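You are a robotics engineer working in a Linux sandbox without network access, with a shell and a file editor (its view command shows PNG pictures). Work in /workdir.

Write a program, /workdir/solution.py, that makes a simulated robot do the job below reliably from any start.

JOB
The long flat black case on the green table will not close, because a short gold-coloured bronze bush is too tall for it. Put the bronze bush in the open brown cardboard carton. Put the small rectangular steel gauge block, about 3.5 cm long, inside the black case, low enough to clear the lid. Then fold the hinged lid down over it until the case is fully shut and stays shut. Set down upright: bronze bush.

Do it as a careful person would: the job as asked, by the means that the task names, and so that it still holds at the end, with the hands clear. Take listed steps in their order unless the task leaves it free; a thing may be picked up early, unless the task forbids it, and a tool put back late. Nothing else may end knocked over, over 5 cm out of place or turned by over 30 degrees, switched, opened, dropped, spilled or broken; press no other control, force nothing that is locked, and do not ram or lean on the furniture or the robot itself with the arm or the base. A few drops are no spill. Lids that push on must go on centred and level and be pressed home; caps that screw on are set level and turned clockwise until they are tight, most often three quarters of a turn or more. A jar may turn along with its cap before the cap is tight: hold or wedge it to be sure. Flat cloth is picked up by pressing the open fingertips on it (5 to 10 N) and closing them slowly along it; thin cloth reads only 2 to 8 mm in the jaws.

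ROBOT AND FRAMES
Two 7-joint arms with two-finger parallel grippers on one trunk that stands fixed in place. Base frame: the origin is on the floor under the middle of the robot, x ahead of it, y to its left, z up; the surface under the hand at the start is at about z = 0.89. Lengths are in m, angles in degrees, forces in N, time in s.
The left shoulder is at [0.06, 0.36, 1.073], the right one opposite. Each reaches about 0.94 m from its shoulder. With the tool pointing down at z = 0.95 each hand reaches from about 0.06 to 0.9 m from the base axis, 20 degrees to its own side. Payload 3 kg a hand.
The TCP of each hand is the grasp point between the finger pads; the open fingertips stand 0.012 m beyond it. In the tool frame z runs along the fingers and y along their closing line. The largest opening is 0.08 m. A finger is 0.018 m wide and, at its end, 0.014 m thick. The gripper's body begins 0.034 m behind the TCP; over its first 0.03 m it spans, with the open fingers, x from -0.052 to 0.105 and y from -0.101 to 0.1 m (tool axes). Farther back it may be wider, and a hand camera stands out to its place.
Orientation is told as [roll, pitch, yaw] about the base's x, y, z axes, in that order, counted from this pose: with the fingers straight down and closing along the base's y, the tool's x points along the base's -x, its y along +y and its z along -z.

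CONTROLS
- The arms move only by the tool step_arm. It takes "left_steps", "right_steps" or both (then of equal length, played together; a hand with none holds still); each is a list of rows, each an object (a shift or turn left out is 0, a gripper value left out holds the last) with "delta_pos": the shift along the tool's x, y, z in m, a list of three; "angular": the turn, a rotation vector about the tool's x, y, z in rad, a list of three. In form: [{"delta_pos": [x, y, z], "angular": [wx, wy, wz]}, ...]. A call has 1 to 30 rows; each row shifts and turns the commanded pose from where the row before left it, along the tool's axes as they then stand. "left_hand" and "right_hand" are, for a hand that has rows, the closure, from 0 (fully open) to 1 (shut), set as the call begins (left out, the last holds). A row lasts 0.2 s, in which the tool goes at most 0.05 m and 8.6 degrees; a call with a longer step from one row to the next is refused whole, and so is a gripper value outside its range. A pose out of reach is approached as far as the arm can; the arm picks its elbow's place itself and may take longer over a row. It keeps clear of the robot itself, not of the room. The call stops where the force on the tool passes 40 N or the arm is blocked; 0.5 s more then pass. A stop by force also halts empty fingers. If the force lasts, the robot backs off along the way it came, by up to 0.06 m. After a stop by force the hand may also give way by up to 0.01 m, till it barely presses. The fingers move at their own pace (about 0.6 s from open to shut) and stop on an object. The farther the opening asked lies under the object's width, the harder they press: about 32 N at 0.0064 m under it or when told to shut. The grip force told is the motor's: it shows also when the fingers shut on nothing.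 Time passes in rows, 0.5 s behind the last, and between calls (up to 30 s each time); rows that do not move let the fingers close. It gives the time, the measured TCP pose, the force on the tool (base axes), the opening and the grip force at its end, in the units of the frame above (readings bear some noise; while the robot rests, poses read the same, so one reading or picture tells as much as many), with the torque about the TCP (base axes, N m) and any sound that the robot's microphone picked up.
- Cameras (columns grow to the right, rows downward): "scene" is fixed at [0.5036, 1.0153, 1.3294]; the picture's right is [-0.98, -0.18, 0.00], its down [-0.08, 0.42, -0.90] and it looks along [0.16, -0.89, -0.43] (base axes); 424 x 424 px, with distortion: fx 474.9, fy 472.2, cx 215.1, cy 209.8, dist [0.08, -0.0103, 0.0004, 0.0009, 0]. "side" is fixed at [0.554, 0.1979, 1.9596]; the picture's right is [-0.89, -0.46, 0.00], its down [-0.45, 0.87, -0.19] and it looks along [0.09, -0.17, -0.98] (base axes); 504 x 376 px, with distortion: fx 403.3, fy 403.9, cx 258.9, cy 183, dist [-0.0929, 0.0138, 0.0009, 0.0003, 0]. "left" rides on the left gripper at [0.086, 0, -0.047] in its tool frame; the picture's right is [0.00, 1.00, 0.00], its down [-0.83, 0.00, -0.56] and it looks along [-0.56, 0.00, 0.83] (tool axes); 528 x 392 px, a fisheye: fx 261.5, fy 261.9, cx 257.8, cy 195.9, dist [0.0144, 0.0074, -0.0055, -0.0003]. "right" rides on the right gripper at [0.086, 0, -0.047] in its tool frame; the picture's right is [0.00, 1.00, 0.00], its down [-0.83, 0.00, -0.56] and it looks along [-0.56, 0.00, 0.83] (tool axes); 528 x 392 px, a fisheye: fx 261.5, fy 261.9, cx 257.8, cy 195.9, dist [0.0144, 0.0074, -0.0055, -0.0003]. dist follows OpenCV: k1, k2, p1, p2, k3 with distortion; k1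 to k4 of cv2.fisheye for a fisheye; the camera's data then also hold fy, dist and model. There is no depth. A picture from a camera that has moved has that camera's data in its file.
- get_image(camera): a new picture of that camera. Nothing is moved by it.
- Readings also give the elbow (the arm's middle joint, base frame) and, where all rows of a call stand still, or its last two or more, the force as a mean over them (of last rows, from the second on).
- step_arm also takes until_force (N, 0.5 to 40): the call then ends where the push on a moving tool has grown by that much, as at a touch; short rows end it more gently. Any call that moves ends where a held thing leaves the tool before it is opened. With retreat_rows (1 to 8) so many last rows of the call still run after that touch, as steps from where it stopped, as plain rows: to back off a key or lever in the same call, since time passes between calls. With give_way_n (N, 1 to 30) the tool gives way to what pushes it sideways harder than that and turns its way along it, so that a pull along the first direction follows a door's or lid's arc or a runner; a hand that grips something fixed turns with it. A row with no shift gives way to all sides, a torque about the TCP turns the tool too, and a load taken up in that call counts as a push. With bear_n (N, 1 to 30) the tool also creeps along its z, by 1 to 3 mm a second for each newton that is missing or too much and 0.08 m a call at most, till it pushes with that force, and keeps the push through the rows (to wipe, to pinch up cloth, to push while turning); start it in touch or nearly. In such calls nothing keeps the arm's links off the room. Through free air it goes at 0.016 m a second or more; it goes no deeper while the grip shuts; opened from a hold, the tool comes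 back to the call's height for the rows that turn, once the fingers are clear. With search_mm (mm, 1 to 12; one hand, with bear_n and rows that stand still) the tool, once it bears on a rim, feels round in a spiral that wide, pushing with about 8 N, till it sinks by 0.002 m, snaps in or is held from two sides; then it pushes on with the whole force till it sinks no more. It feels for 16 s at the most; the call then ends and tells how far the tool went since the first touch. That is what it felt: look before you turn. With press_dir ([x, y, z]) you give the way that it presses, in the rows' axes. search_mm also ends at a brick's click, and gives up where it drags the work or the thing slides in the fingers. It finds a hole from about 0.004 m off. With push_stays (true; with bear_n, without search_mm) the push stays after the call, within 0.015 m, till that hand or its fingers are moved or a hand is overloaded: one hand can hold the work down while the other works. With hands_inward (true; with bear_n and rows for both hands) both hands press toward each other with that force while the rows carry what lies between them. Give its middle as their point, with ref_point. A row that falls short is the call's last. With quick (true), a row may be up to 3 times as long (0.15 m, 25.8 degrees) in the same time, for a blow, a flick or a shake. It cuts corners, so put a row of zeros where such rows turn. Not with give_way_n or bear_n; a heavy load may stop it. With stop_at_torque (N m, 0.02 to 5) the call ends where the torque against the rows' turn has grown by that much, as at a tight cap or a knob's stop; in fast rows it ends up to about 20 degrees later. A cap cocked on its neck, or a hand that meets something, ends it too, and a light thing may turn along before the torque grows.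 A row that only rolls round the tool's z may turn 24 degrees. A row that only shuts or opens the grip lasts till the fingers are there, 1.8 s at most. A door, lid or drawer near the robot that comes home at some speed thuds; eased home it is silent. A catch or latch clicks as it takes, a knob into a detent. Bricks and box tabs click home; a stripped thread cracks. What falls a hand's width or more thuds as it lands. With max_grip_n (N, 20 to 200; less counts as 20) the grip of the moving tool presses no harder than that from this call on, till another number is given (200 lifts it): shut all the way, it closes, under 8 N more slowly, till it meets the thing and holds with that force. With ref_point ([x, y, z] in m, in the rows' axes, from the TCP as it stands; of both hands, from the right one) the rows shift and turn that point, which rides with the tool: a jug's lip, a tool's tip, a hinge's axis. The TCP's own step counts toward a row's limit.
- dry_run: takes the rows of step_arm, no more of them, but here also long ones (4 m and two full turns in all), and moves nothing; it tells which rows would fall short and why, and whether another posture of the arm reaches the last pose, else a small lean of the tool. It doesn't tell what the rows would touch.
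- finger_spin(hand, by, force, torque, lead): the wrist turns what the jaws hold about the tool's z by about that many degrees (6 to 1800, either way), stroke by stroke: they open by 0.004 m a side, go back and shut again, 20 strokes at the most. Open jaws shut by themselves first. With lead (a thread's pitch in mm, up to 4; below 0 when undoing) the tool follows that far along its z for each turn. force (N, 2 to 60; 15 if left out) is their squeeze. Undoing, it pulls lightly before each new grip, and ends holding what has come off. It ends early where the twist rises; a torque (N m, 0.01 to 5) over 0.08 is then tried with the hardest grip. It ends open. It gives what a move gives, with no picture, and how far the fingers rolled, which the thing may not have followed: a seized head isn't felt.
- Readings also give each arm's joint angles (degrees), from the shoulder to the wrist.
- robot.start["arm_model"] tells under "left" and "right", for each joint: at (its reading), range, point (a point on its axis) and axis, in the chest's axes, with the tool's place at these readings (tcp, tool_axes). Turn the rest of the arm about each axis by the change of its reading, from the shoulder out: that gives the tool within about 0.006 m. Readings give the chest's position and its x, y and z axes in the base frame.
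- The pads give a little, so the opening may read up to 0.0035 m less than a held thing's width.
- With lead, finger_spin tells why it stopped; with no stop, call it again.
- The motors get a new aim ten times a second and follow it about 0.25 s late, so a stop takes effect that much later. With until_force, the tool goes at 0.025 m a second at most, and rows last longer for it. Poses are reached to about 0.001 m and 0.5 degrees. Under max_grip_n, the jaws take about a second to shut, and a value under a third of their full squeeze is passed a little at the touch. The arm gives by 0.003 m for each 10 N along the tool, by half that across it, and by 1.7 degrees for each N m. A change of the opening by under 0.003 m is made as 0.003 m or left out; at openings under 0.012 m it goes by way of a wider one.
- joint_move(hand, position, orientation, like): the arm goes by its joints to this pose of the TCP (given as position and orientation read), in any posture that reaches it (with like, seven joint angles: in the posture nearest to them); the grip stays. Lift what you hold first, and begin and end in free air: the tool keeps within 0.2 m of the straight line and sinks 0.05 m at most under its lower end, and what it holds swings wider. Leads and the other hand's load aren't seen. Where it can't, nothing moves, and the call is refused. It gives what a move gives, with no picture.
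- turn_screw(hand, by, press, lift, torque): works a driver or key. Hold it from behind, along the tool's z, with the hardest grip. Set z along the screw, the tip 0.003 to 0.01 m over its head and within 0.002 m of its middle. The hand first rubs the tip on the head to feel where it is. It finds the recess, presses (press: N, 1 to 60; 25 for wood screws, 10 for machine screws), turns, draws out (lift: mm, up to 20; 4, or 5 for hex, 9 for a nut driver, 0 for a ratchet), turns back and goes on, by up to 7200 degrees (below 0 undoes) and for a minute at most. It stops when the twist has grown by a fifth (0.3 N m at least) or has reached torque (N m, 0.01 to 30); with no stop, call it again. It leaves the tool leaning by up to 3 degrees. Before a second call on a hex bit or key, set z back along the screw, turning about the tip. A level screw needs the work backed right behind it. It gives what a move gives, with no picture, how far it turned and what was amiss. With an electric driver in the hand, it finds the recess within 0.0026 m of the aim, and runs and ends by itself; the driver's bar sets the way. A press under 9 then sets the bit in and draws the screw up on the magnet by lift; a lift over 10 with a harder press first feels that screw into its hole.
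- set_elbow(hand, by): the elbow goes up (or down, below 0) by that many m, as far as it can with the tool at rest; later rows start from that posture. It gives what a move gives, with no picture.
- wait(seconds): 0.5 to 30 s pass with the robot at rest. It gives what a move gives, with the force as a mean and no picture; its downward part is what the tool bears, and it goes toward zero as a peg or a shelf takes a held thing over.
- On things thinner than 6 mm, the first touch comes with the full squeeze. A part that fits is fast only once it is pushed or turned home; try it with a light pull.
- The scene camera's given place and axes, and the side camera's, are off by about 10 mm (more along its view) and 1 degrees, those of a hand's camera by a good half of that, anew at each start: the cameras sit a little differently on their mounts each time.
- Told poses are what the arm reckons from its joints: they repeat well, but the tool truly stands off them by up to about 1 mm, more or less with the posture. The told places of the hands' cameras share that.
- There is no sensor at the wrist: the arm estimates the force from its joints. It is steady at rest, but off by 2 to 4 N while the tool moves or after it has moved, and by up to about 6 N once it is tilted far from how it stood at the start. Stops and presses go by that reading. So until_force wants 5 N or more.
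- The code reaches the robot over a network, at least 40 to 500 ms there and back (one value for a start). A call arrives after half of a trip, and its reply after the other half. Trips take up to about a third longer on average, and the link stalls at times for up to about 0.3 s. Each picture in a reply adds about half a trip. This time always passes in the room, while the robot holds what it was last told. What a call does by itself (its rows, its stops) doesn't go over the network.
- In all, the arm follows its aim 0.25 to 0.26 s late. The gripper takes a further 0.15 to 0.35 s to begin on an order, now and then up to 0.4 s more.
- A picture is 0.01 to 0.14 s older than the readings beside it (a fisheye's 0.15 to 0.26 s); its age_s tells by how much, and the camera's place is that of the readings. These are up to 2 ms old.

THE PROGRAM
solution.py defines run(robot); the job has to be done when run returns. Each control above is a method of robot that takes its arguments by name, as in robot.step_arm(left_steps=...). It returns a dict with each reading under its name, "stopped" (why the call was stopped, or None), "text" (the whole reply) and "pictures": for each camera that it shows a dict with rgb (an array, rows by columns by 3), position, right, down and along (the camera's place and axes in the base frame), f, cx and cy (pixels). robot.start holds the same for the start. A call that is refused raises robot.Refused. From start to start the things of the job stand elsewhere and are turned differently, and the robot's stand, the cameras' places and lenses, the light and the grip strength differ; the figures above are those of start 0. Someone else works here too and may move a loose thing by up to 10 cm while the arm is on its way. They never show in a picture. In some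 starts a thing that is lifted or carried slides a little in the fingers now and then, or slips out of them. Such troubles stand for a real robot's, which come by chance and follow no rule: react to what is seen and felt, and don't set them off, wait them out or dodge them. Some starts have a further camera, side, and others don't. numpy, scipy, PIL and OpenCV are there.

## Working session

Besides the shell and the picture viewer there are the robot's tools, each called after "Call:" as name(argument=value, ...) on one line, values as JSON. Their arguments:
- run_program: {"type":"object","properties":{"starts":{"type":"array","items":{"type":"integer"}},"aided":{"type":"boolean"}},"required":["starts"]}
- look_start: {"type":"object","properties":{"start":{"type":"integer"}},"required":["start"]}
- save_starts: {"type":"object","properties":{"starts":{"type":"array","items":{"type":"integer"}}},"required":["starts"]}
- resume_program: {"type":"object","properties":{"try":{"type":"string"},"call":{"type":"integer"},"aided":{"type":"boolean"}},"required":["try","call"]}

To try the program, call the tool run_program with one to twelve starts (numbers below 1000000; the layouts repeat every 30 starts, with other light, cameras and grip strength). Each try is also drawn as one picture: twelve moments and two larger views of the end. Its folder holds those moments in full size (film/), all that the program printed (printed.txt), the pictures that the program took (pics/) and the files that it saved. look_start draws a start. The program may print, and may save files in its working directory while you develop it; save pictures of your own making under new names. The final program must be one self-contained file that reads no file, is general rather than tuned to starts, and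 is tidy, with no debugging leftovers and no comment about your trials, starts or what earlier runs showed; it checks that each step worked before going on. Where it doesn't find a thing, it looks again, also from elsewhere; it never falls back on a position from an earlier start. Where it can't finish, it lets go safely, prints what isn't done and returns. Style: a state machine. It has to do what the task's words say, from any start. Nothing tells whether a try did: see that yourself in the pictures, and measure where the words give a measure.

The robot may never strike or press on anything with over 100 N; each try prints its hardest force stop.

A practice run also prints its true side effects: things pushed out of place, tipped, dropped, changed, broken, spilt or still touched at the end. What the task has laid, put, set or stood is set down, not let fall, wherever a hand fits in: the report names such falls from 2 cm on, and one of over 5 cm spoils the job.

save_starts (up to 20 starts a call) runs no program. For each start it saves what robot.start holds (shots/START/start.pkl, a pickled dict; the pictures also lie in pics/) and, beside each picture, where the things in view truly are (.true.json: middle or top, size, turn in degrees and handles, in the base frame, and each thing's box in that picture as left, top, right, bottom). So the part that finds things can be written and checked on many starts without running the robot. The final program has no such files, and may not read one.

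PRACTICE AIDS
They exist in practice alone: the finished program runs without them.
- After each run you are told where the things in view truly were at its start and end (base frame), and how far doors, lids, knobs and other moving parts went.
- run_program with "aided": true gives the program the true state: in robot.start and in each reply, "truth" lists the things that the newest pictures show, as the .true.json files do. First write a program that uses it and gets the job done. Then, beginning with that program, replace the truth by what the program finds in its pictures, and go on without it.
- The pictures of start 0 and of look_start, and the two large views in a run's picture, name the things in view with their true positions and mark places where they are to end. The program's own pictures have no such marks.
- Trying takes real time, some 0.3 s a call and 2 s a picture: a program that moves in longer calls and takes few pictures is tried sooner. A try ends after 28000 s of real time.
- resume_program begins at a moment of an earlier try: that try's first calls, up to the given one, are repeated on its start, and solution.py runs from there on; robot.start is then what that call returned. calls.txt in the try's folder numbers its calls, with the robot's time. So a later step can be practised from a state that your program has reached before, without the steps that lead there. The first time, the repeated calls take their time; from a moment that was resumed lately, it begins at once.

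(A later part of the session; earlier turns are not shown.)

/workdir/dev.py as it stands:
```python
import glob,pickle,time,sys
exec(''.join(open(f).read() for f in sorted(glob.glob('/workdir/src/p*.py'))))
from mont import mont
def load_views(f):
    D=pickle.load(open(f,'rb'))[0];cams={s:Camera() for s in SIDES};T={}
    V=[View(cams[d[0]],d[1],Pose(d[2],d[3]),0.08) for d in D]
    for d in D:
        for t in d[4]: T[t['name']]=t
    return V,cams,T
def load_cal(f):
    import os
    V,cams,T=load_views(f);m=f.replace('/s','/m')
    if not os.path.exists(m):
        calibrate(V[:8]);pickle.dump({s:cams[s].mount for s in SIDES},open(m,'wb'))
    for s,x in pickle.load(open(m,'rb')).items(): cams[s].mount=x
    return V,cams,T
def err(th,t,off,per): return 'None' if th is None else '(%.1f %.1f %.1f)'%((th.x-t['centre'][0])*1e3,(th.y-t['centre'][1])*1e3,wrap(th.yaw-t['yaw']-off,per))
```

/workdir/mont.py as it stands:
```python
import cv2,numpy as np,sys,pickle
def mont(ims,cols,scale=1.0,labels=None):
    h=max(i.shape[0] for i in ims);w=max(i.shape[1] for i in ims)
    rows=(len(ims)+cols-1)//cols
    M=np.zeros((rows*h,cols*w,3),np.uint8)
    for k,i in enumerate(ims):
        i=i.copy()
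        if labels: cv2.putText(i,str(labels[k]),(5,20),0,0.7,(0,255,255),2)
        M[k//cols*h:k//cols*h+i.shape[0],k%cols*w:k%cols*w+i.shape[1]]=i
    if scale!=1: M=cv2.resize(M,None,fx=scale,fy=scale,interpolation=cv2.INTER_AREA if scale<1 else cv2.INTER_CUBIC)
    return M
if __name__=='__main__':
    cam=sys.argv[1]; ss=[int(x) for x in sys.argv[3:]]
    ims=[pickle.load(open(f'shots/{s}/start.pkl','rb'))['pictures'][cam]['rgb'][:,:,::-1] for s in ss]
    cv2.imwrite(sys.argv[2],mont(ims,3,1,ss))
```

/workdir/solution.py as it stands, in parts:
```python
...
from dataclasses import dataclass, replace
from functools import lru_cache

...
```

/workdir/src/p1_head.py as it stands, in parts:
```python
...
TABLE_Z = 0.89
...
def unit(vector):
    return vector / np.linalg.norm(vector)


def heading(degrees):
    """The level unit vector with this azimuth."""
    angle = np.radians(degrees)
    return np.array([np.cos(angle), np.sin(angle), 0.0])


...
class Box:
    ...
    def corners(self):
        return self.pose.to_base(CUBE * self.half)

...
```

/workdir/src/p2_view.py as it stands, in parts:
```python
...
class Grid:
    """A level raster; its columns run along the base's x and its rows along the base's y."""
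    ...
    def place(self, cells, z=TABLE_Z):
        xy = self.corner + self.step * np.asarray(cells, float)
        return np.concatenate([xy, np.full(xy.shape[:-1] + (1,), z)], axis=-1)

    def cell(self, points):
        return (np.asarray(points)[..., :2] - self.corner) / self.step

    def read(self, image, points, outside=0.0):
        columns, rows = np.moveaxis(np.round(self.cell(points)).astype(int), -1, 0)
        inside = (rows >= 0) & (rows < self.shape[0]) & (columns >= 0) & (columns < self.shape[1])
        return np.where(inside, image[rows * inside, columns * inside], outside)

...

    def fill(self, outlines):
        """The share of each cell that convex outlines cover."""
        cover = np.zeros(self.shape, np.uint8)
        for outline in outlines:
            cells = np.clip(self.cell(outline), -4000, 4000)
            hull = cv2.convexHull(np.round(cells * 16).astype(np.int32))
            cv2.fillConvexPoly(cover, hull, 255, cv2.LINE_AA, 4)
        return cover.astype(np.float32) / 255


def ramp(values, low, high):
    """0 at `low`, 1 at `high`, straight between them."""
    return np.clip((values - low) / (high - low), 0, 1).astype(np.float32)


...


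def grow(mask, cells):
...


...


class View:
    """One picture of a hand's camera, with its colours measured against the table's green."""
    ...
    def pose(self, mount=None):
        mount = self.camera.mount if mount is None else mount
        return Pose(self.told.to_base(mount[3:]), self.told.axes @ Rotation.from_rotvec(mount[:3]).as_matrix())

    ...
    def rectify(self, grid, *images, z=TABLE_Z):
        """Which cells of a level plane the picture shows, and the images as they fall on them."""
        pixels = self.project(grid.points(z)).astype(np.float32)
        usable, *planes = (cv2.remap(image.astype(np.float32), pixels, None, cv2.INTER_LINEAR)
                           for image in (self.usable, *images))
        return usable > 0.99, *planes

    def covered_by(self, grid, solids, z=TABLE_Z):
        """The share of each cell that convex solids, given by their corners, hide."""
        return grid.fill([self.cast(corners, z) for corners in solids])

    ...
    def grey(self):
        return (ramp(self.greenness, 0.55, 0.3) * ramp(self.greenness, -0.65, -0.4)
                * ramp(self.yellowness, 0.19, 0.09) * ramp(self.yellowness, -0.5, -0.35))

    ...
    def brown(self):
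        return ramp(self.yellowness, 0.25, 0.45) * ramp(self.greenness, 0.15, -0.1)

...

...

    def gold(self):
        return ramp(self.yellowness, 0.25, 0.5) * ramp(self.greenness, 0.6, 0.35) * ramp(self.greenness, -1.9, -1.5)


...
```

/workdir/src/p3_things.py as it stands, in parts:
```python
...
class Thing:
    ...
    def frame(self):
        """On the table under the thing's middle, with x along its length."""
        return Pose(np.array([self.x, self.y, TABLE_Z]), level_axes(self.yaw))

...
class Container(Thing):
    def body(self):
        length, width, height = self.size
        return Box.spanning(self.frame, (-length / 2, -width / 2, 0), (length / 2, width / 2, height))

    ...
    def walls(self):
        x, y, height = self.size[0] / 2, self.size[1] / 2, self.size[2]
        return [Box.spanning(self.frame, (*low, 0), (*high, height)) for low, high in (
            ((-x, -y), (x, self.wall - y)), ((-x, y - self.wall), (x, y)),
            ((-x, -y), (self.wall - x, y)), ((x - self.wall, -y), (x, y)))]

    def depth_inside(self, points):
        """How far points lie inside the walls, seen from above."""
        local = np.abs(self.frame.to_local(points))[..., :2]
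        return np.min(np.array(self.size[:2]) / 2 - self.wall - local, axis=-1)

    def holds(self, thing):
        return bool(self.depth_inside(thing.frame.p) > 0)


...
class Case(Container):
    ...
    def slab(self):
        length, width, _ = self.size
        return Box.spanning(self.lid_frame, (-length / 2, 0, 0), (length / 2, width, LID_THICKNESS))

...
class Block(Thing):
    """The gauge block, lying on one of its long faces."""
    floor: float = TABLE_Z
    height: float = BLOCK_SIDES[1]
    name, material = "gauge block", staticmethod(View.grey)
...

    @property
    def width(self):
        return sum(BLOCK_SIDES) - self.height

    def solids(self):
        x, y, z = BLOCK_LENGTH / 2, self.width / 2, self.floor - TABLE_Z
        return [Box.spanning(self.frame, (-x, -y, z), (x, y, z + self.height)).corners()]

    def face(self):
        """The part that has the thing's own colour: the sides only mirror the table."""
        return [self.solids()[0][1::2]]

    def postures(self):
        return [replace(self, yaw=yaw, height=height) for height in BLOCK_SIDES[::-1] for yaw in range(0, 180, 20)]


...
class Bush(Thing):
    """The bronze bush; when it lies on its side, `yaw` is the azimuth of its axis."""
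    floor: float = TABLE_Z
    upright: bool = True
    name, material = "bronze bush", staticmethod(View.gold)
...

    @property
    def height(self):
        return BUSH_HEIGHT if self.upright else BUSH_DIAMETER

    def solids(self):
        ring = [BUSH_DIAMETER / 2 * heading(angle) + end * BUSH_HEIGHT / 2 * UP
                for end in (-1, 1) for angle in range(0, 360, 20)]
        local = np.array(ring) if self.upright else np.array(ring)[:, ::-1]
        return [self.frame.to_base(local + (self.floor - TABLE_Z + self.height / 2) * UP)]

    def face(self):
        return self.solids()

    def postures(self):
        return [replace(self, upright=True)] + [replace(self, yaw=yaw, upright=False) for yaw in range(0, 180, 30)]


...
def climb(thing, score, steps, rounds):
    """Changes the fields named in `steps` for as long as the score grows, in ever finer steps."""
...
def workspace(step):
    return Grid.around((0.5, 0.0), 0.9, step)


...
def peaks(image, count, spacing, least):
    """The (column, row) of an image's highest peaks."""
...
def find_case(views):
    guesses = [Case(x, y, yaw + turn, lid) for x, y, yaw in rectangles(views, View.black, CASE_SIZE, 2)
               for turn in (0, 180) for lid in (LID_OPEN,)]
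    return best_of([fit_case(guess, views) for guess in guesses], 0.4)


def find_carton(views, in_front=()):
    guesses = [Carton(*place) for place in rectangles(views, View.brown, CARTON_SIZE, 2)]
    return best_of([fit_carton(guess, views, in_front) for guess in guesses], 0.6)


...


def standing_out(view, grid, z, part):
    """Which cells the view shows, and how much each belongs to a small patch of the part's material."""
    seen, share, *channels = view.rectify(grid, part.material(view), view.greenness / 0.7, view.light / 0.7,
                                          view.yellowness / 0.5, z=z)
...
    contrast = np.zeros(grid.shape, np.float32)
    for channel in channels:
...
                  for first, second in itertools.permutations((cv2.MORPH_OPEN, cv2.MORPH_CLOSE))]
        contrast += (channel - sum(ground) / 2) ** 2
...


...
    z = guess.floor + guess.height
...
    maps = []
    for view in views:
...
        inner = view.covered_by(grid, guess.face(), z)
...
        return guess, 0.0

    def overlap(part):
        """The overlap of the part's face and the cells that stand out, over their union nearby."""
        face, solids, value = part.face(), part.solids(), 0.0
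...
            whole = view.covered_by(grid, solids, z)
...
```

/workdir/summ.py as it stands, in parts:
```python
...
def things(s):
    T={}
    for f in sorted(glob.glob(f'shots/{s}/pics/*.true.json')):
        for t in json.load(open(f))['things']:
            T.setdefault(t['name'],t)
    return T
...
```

View /workdir/pics/a.png

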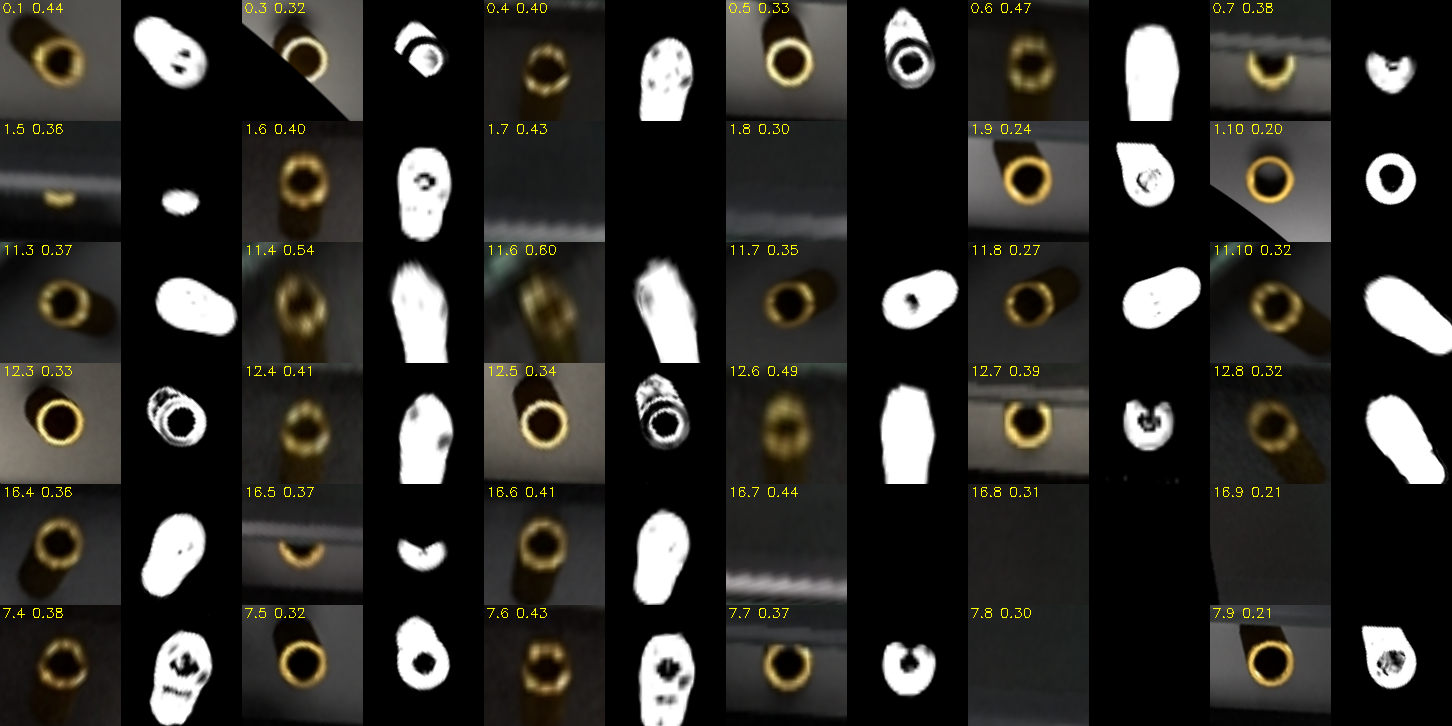

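```bash
cd /workdir; python3 - <<'E'
s=open('src/p2_view.py').read()
s=s.replace('''def grow(mask, cells):
    disc = cv2.getStructuringElement(cv2.MORPH_ELLIPSE, (2 * cells + 1, 2 * cells + 1))
    return cv2.dilate(mask.astype(np.uint8), disc) > 0
''','''def disc(radius):
    return cv2.getStructuringElement(cv2.MORPH_ELLIPSE, (2 * int(radius) + 1,) * 2)


def grow(mask, cells):
    return cv2.dilate(mask.astype(np.uint8), disc(cells)) > 0


def without_specks(mask, cells):
    return cv2.morphologyEx(mask.astype(np.uint8), cv2.MORPH_OPEN, disc(cells)) > 0
''')
s=s.replace('''    def gold(self):''','''    def paper(self):
        return self.grey() * ramp(self.light, -0.15, 0.1)

    def blue(self):
        return ramp(self.yellowness, -0.25, -0.4) * ramp(self.light, -0.9, -0.6)

    def gold(self):''')
s=s.replace('''    def fill(self, outlines):''','''    def distance_to(self, mask):
        """For each cell, how far the nearest cell of a mask is, in m."""
        cells = cv2.distanceTransform((~mask).astype(np.uint8), cv2.DIST_L2, 5)
        return np.minimum(cells * self.step, 1.0)

    def fill(self, outlines):''')
open('src/p2_view.py','w').write(s)

s=open('src/p3_things.py').read()
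i=s.index("def standing_out")
s=s[:i]+'''def sharpness(view, points):
    """How well a view shows level things at these points, from 0 to 1."""
    sight = view.pose().p - points
    return np.clip(0.25 * sight[..., 2] / np.sum(sight ** 2, axis=-1), 0, 1) ** 2


def standing_out(view, grid, z, part):
    """Which cells the view shows, and how much each belongs to a small patch of the part's material."""
    seen, share, *channels = view.rectify(grid, part.material(view), view.greenness / 0.7, view.light / 0.7,
                                          view.yellowness / 0.5, z=z)
    brush = disc(part.bulk / grid.step)
    contrast = np.zeros(grid.shape, np.float32)
    for channel in channels:
        ground = [cv2.morphologyEx(cv2.morphologyEx(channel, first, brush), second, brush)
                  for first, second in itertools.permutations((cv2.MORPH_OPEN, cv2.MORPH_CLOSE))]
        contrast += (channel - sum(ground) / 2) ** 2
    share = seen * share * ramp(np.sqrt(contrast), 0.3, 0.8)
    return seen, cv2.morphologyEx(share, cv2.MORPH_CLOSE, disc(part.gaps / grid.step))


def fit_part(guess, views, in_front, any_posture=True):
    """Fits a small part to the pictures. Returns it with a score from 0 to 1."""
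    z = guess.floor + guess.height
    grid = Grid.around(guess.frame.p, 0.065, 0.001)
    maps = []
    for view in views:
        open_sight = view.rectify(grid, z=z)[0] * (1 - view.covered_by(grid, in_front, z))
        inner = view.covered_by(grid, guess.face(), z)
        if np.vdot(inner, open_sight) > 0.7 * inner.sum():
            share = standing_out(view, grid, z, guess)[1] * open_sight
            maps.append((view, float(sharpness(view, guess.frame.p)), open_sight, share))
    total = sum(weight for _, weight, _, _ in maps)
    if total < 0.05:
        return guess, 0.0

    def overlap(part):
        """The overlap of the part's face and the cells that stand out, over their union nearby."""
        face, solids, value = part.face(), part.solids(), 0.0
        for view, weight, open_sight, share in maps:
            inner = view.covered_by(grid, face, z) * open_sight
            whole = view.covered_by(grid, solids, z)
            around = np.minimum(4 * cv2.blur(whole, (17, 17)), 1) * (1 - whole)
            value += weight * np.vdot(inner, share) / (inner.sum() + np.vdot(around, share) + 1)
        return float(value / total)

    def spill(part, direction):
        """How much the patch goes on beyond the part in a direction, as it does on a longer thing."""
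        shift = 0.011 * heading(part.yaw + direction)
        beyond, value = replace(part, x=part.x + shift[0], y=part.y + shift[1]), 0.0
        for view, weight, open_sight, share in maps:
            strip = view.covered_by(grid, beyond.face(), z) * ~grow(view.covered_by(grid, part.solids(), z) > 0, 2)
            value += weight * np.vdot(strip, share) / (np.vdot(strip, open_sight) + 10)
        return float(value / total)

    starts = sorted(guess.postures(), key=overlap)[-3:] if any_posture else [guess]
    part, score = max((climb(start, overlap, dict(x=0.003, y=0.003, yaw=10.0), 4) for start in starts),
                      key=lambda fit: fit[1])
    return part, score * (1 - max(spill(part, direction) for direction in range(0, 360, 45)) ** 2)


def spot_parts(part, views, grid, allowed, in_front, count):
    """Places among the allowed cells where such a part may lie, the likeliest first."""
    z = part.floor + part.height
    votes, weights = np.zeros(grid.shape, np.float32), np.full(grid.shape, 0.05, np.float32)
    for view in views:
        seen, share = standing_out(view, grid, z, part)
        weight = seen * (1 - view.covered_by(grid, in_front, z)) * sharpness(view, grid.points(z))
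        votes += weight * share
        weights += weight
    mean = votes / weights
    blobs = cv2.GaussianBlur(mean, (0, 0), 0.005 / grid.step) - cv2.GaussianBlur(mean, (0, 0), 0.016 / grid.step)
    places = [grid.place(cell) for cell in peaks(blobs * allowed, count, int(0.025 / grid.step), 0.05)]
    return [replace(part, x=x, y=y) for x, y, _ in places]
'''
s=s.replace('name, material, bulk = "gauge block", staticmethod(View.grey), 0.02','name, material = "gauge block", staticmethod(View.grey)\n    bulk, gaps = 0.01, 0.002    # radii: of a disc that is too wide for it, and of gaps in its colour')
s=s.replace('name, material, bulk = "bronze bush", staticmethod(View.gold), 0.034','name, material = "bronze bush", staticmethod(View.gold)\n    bulk, gaps = 0.017, 0.009')
open('src/p3_things.py','w').write(s)
E
cat > src/p4_scene.py <<'E'


# ---------------------------------------------------------------- the scene

def mean_over(views, grid, material, in_front=(), z=TABLE_Z):
    """A material's share of each cell, as the mean over the views that show it, and their number."""
    votes, weights, count = (np.zeros(grid.shape, np.float32) for _ in range(3))
    for view in views:
        seen, share = view.rectify(grid, material(view), z=z)
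        seen &= ~grow(view.covered_by(grid, in_front, z) > 0, 1)
        weight = seen * sharpness(view, grid.points(z))
        votes += weight * share
        weights += weight
        count += seen
    return votes / (weights + 1e-6), count


@dataclass(frozen=True, eq=False)
class Table:
    """A map of the table: its top, the bare part of it, and the clutter that stands on it."""
    grid: Grid
    top: np.ndarray
    green: np.ndarray
    room: np.ndarray        # how far each cell is from anything but bare table
    clutter: list           # pairs of a height and each cell's distance from things that high

    @staticmethod
    def seen_in(views, in_front):
        grid = workspace(0.004)
        green, count = mean_over(views, grid, View.green, in_front)
        _, labels, sizes, _ = cv2.connectedComponentsWithStats(without_specks(green > 0.6, 2).astype(np.uint8))
        widest = labels == 1 + np.argmax(sizes[1:, cv2.CC_STAT_AREA]) if len(sizes) > 1 else labels > 0
        top = np.zeros(grid.shape, bool)
        if widest.any():
            top = grid.fill([grid.place(np.argwhere(widest)[:, ::-1])]) > 0.5
        known = top & (count > 0)

        def flat(view):
            return np.maximum(ramp(view.greenness, 0.45, 0.75), view.paper())

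        low = known & without_specks(mean_over(views, grid, flat, in_front)[0] < 0.35, 2)
        dark = known & without_specks(mean_over(views, grid, View.black, in_front)[0] > 0.68, 3)
        bottle = np.zeros(grid.shape, bool)
        for height in (0.09, 0.12, 0.15):
            blue, count = mean_over(views, grid, View.blue, z=TABLE_Z + height)
            bottle |= without_specks((blue > 0.6) & (count > 1), 2)
        dark = largest_only(dark, 0.006 / grid.step ** 2)
        clutter = [(0.025, grid.distance_to(low)), (0.09, grid.distance_to(dark)),
                   (0.22, grid.distance_to(grow(bottle, 3)))]
        return Table(grid, top, green, grid.distance_to(without_specks(green < 0.5, 3) | ~known), clutter)


def largest_only(mask, least):
    """The connected patches of a mask that have at least so many cells."""
    _, labels, sizes, _ = cv2.connectedComponentsWithStats(mask.astype(np.uint8))
    return mask & (sizes[labels, cv2.CC_STAT_AREA] >= least)


@dataclass(frozen=True, eq=False)
class Scene:
    table: Table
    case: Case
    carton: Carton

    @cached_property
    def boxes(self):
        return [*self.case.walls(), self.case.slab(), self.case.tab(), *self.carton.walls()]

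    def with_lid(self, angle):
        return replace(self, case=replace(self.case, lid=angle))

    def container_of(self, part):
        return next((box for box in (self.case, self.carton) if box.holds(part)), None)

    def in_front(self, container):
        """What may hide a part that lies in this container, or on the table if it is None."""
        lid = [self.case.slab().corners(), self.case.tab().corners()]
        if container is None:
            return [*lid, self.case.body().corners(), self.carton.body().corners()]
        other = self.carton if container is self.case else self.case
        return [*lid, other.body().corners(), *(wall.corners() for wall in container.walls())]

    def clearance(self, points, radii, fingers, ignore=None):
        """The least gap between balls and the things. Fingers may come close to the ground."""
        gaps = np.min([box.distance(points) for box in self.boxes if box is not ignore], axis=0)
        height = points[..., 2] - TABLE_Z
        for top, distance in self.table.clutter:
            aside = self.table.grid.read(distance, points, 1.0)
            gaps = np.minimum(gaps, np.where(aside > 0, np.hypot(aside, np.maximum(height - top, 0)), height - top))
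        ground = np.where(self.carton.depth_inside(points) > 0, 0.022, 0.002)
        gaps = np.minimum(gaps, height + np.where(fingers, 0.02, -ground))
        return float(np.min(gaps - radii))

    def in_sight(self, eye, point):
        """Whether the line from a camera to a point passes all things."""
        line = point + np.linspace(0.015, 0.17, 30)[:, None] * unit(eye - point)
        return min(box.distance(line).min() for box in self.boxes) > 0.006

    def search(self, kind, views, container, near=None):
        """Fits of a kind of part in a container, or on the table if that is None; the best first."""
        if near is not None:
            grid = Grid.around(near.frame.p, 0.16, 0.002)
        else:
            grid = Grid.around(container.frame.p, 0.22, 0.002) if container else workspace(0.003)
        points, in_front = grid.points(), self.in_front(container)
        if container:
            allowed = container.depth_inside(points) > 0.002
        else:
            outside = np.maximum(self.case.depth_inside(points), self.carton.depth_inside(points)) < -0.008
            nearby_green = cv2.blur(self.table.green, (15, 15))
            allowed = (outside & self.table.grid.read(grow(self.table.top, 3), points, False)
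                       & (self.table.grid.read(self.table.clutter[1][1], points, 1.0) > 0))
            allowed = allowed * (0.5 + 0.5 * ramp(self.table.grid.read(nearby_green, points), 0.2, 0.5))
        sample = kind(0, 0, 0, container.floor if container else TABLE_Z)
        guesses = spot_parts(sample, views, grid, allowed, in_front, 3 if container or near else 6)
        return sorted((fit_part(guess, views, in_front) for guess in guesses), key=lambda fit: -fit[1])

    def free_floor(self, views):
        """A grid over the carton and how far each cell is from its walls and from what lies in it."""
        grid = Grid.around(self.carton.frame.p, 0.21, 0.003)
        inside = self.carton.depth_inside(grid.points()) > 0
        z, in_front = self.carton.floor + 0.008, self.in_front(self.carton)

        def cardboard(view):
            seen, greenness, yellowness = view.rectify(grid, view.greenness, view.yellowness, z=z)
            floor = seen & inside & (view.covered_by(grid, in_front, z) == 0)
            if not floor.any():
                return view.brown()
            return (ramp(np.abs(view.greenness - np.median(greenness[floor])), 0.7, 0.4)
                    * ramp(np.abs(view.yellowness - np.median(yellowness[floor])), 0.4, 0.2))

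        plain = mean_over(views, grid, cardboard, in_front, z)[0] > 0.6
        return grid, grid.distance_to(without_specks(~plain, 1) | ~inside)
E
sed -i 's/^from functools import lru_cache/from functools import cached_property, lru_cache/' src/p1_head.py
cat > t_find.py <<'E'
from dev import *
ims=[]
for f in (sys.argv[1:] or sorted(glob.glob('data/s*.pkl'))):
    V,cams,T=load_cal(f);t=time.time();W=V[:8]
    case=find_case(W);carton=find_carton(W,case.solids())
    tab=Table.seen_in(W,case.solids()+carton.solids());S=Scene(tab,case,carton)
    print(f,'case',err(case,T['black gauge case'],-90,360),'%.1f'%case.lid,'carton',err(carton,T['open parts carton'],0,180),'%.1fs'%(time.time()-t))
    for kind,n,off,zone,vs in ((Bush,'bronze bush',0,case,W),(Bush,'bronze bush',0,carton,W),(Bush,'bronze bush',0,None,W),(Block,'gauge block',90,None,W),(Block,'gauge block',90,None,V[8:]),(Block,'gauge block',90,case,W),(Block,'gauge block',90,carton,W)):
        t=time.time();out=[]
        for q,sc in S.search(kind,vs,zone)[:3]:
            true=np.hypot(*(np.array(T[n]['centre'][:2])-[q.x,q.y]))<.02
            out.append(('*%s h%.3f '%(err(q,T[n],off,180),q.height) if true else '[%.2f %.2f] '%(q.x,q.y))+'%.2f'%sc)
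        print('   ',n[-5:],type(zone).__name__[:4],', '.join(out))
    im=np.zeros(tab.grid.shape+(3,),np.uint8);im[tab.top]=(60,60,60);im[tab.room>0]=(0,120,0);im[tab.room>.04]=(0,200,0)
    for (h,d),c in zip(tab.clutter,((200,200,200),(0,0,255),(255,100,0))): im[d==0]=c
    g,fr=S.free_floor(W);im[g.read(fr,tab.grid.points())>0]=(0,120,200);im[g.read(fr,tab.grid.points())>.05]=(0,220,255)
    cv2.circle(im,tuple(tab.grid.cell(np.array(T['gauge block']['centre'])).astype(int)),3,(255,0,255),-1)
    cv2.polylines(im,[cv2.convexHull(tab.grid.cell(case.body().corners()).astype(np.int32))],True,(255,255,0))
    ims.append(im[::-1,100:].copy())
cv2.imwrite('pics/a.png',mont(ims,3 if len(ims)<=6 else 6,1.2 if len(ims)<=6 else .8))
E
python3 t_find.py
```

```text
data/s0.pkl case (-3.5 -1.5 0.0) 102.8 carton (-2.0 4.0 -0.9) 2.6s
     bush Case *(1.5 0.4 -66.2) h0.025 0.89, *(1.3 1.0 -80.0) h0.025 0.81
     bush Cart [0.73 0.35] 0.55, [0.77 0.25] 0.49, [0.72 0.36] 0.36
     bush None [0.46 0.14] 0.25, [0.45 0.11] 0.23, [0.45 0.10] 0.21
    block None *(0.5 0.8 1.0) h0.014 0.75, [0.56 -0.59] 0.31, [1.03 -0.13] 0.30
    block None *(-1.0 1.1 1.0) h0.014 0.83, [1.08 -0.05] 0.38, [1.05 -0.05] 0.32
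    block Case [0.66 -0.08] 0.08, [0.53 -0.04] 0.00
    block Cart [0.75 0.32] 0.40, [0.77 0.28] 0.26, [0.75 0.31] 0.16
data/s1.pkl case (-0.5 -2.0 -0.8) 105.0 carton (-1.0 4.5 -0.2) 2.5s
     bush Case *(1.1 -2.5 -67.5) h0.025 0.88, *(1.0 -2.4 -67.5) h0.025 0.87
     bush Cart [0.72 0.40] 0.68, [0.72 0.40] 0.67, [0.72 0.40] 0.67
     bush None [0.63 0.32] 0.24, [0.77 0.26] 0.00
    block None *(0.0 -1.0 0.5) h0.014 0.75, [0.52 0.30] 0.35, [0.51 0.23] 0.34
    block None *(-0.4 -1.0 0.5) h0.014 0.82, [0.61 -0.18] 0.38, [0.71 -0.42] 0.27
    block Case [0.51 -0.03] 0.09, [0.65 -0.05] 0.03
    block Cart [0.73 0.36] 0.64, [0.73 0.33] 0.34
data/s11.pkl case (-2.0 -0.5 -0.4) 99.4 carton (3.0 2.0 -0.4) 2.2s
     bush Case *(0.4 0.8 -25.0) h0.025 0.87
     bush Cart [0.69 -0.12] 0.54, [0.69 -0.12] 0.54, [0.58 -0.16] 0.00
     bush None 
    block None *(0.7 0.0 1.0) h0.014 0.81, [0.92 -0.54] 0.34, [0.53 -0.19] 0.20
    block None *(0.4 0.8 1.0) h0.014 0.79, [0.75 -0.71] 0.46, [0.65 -0.79] 0.44
    block Case [0.42 -0.51] 0.05, [0.32 -0.47] 0.00, [0.41 -0.55] 0.00
    block Cart [0.65 -0.14] 0.45, [0.63 -0.15] 0.25, [0.61 -0.16] 0.23
data/s12.pkl case (-4.0 -1.5 -0.4) 103.5 carton (-2.5 -2.5 0.2) 2.3s
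     bush Case *(1.4 -1.8 -71.2) h0.025 0.88, *(0.7 -0.0 -62.5) h0.025 0.84
     bush Cart [0.54 0.10] 0.50, [0.54 0.23] 0.27, [0.54 0.21] 0.25
     bush None 
    block None *(-1.0 -0.9 -1.2) h0.014 0.77, [0.71 -0.37] 0.34, [1.03 -0.08] 0.27
    block None *(-0.6 1.0 0.0) h0.014 0.71, [1.15 -0.24] 0.40, [1.01 0.06] 0.39
    block Case [0.66 -0.05] 0.15
    block Cart [0.54 0.17] 0.63, [0.54 0.17] 0.62, [0.54 0.13] 0.28
data/s16.pkl case (1.5 -2.5 -0.8) 103.5 carton (-2.0 3.0 -1.2) 2.3s
     bush Case *(0.1 -2.8 -75.0) h0.025 0.88, *(0.3 -2.5 -81.2) h0.025 0.88
     bush Cart [0.72 0.45] 0.53, [0.72 0.45] 0.43, [0.67 0.25] 0.00
     bush None [0.67 0.21] 0.00
    block None *(-2.8 -0.4 1.2) h0.014 0.35, [0.76 -0.43] 0.34, [1.08 -0.10] 0.31
    block None *(-2.0 -0.4 1.2) h0.014 0.40, [1.21 -0.30] 0.39, [1.07 0.01] 0.35
    block Case [0.58 -0.03] 0.34, [0.64 -0.10] 0.00, [0.58 -0.11] 0.00
    block Cart [0.67 0.54] 0.47, [0.67 0.54] 0.47, [0.69 0.50] 0.26
data/s7.pkl case (2.0 -2.0 0.0) 102.8 carton (1.5 2.0 0.0) 2.4s
     bush Case *(1.1 -0.0 -81.2) h0.025 0.85, *(0.9 -0.1 -75.0) h0.025 0.84
     bush Cart [0.75 0.27] 0.38, [0.76 0.28] 0.35, [0.88 0.32] 0.23
     bush None [0.45 -0.14] 0.21, [0.56 0.21] 0.00, [0.62 0.21] 0.00
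    block None *(0.6 -0.4 3.2) h0.014 0.63, [1.03 -0.11] 0.27, [0.54 -0.58] 0.25
    block None *(1.0 0.4 -0.5) h0.014 0.66, *(1.0 -0.0 -0.5) h0.014 0.66, [1.02 0.01] 0.45
    block Case [0.65 -0.10] 0.13, [0.64 -0.03] 0.00
    block Cart [0.84 0.31] 0.61, [0.80 0.29] 0.44, [0.80 0.29] 0.44
```

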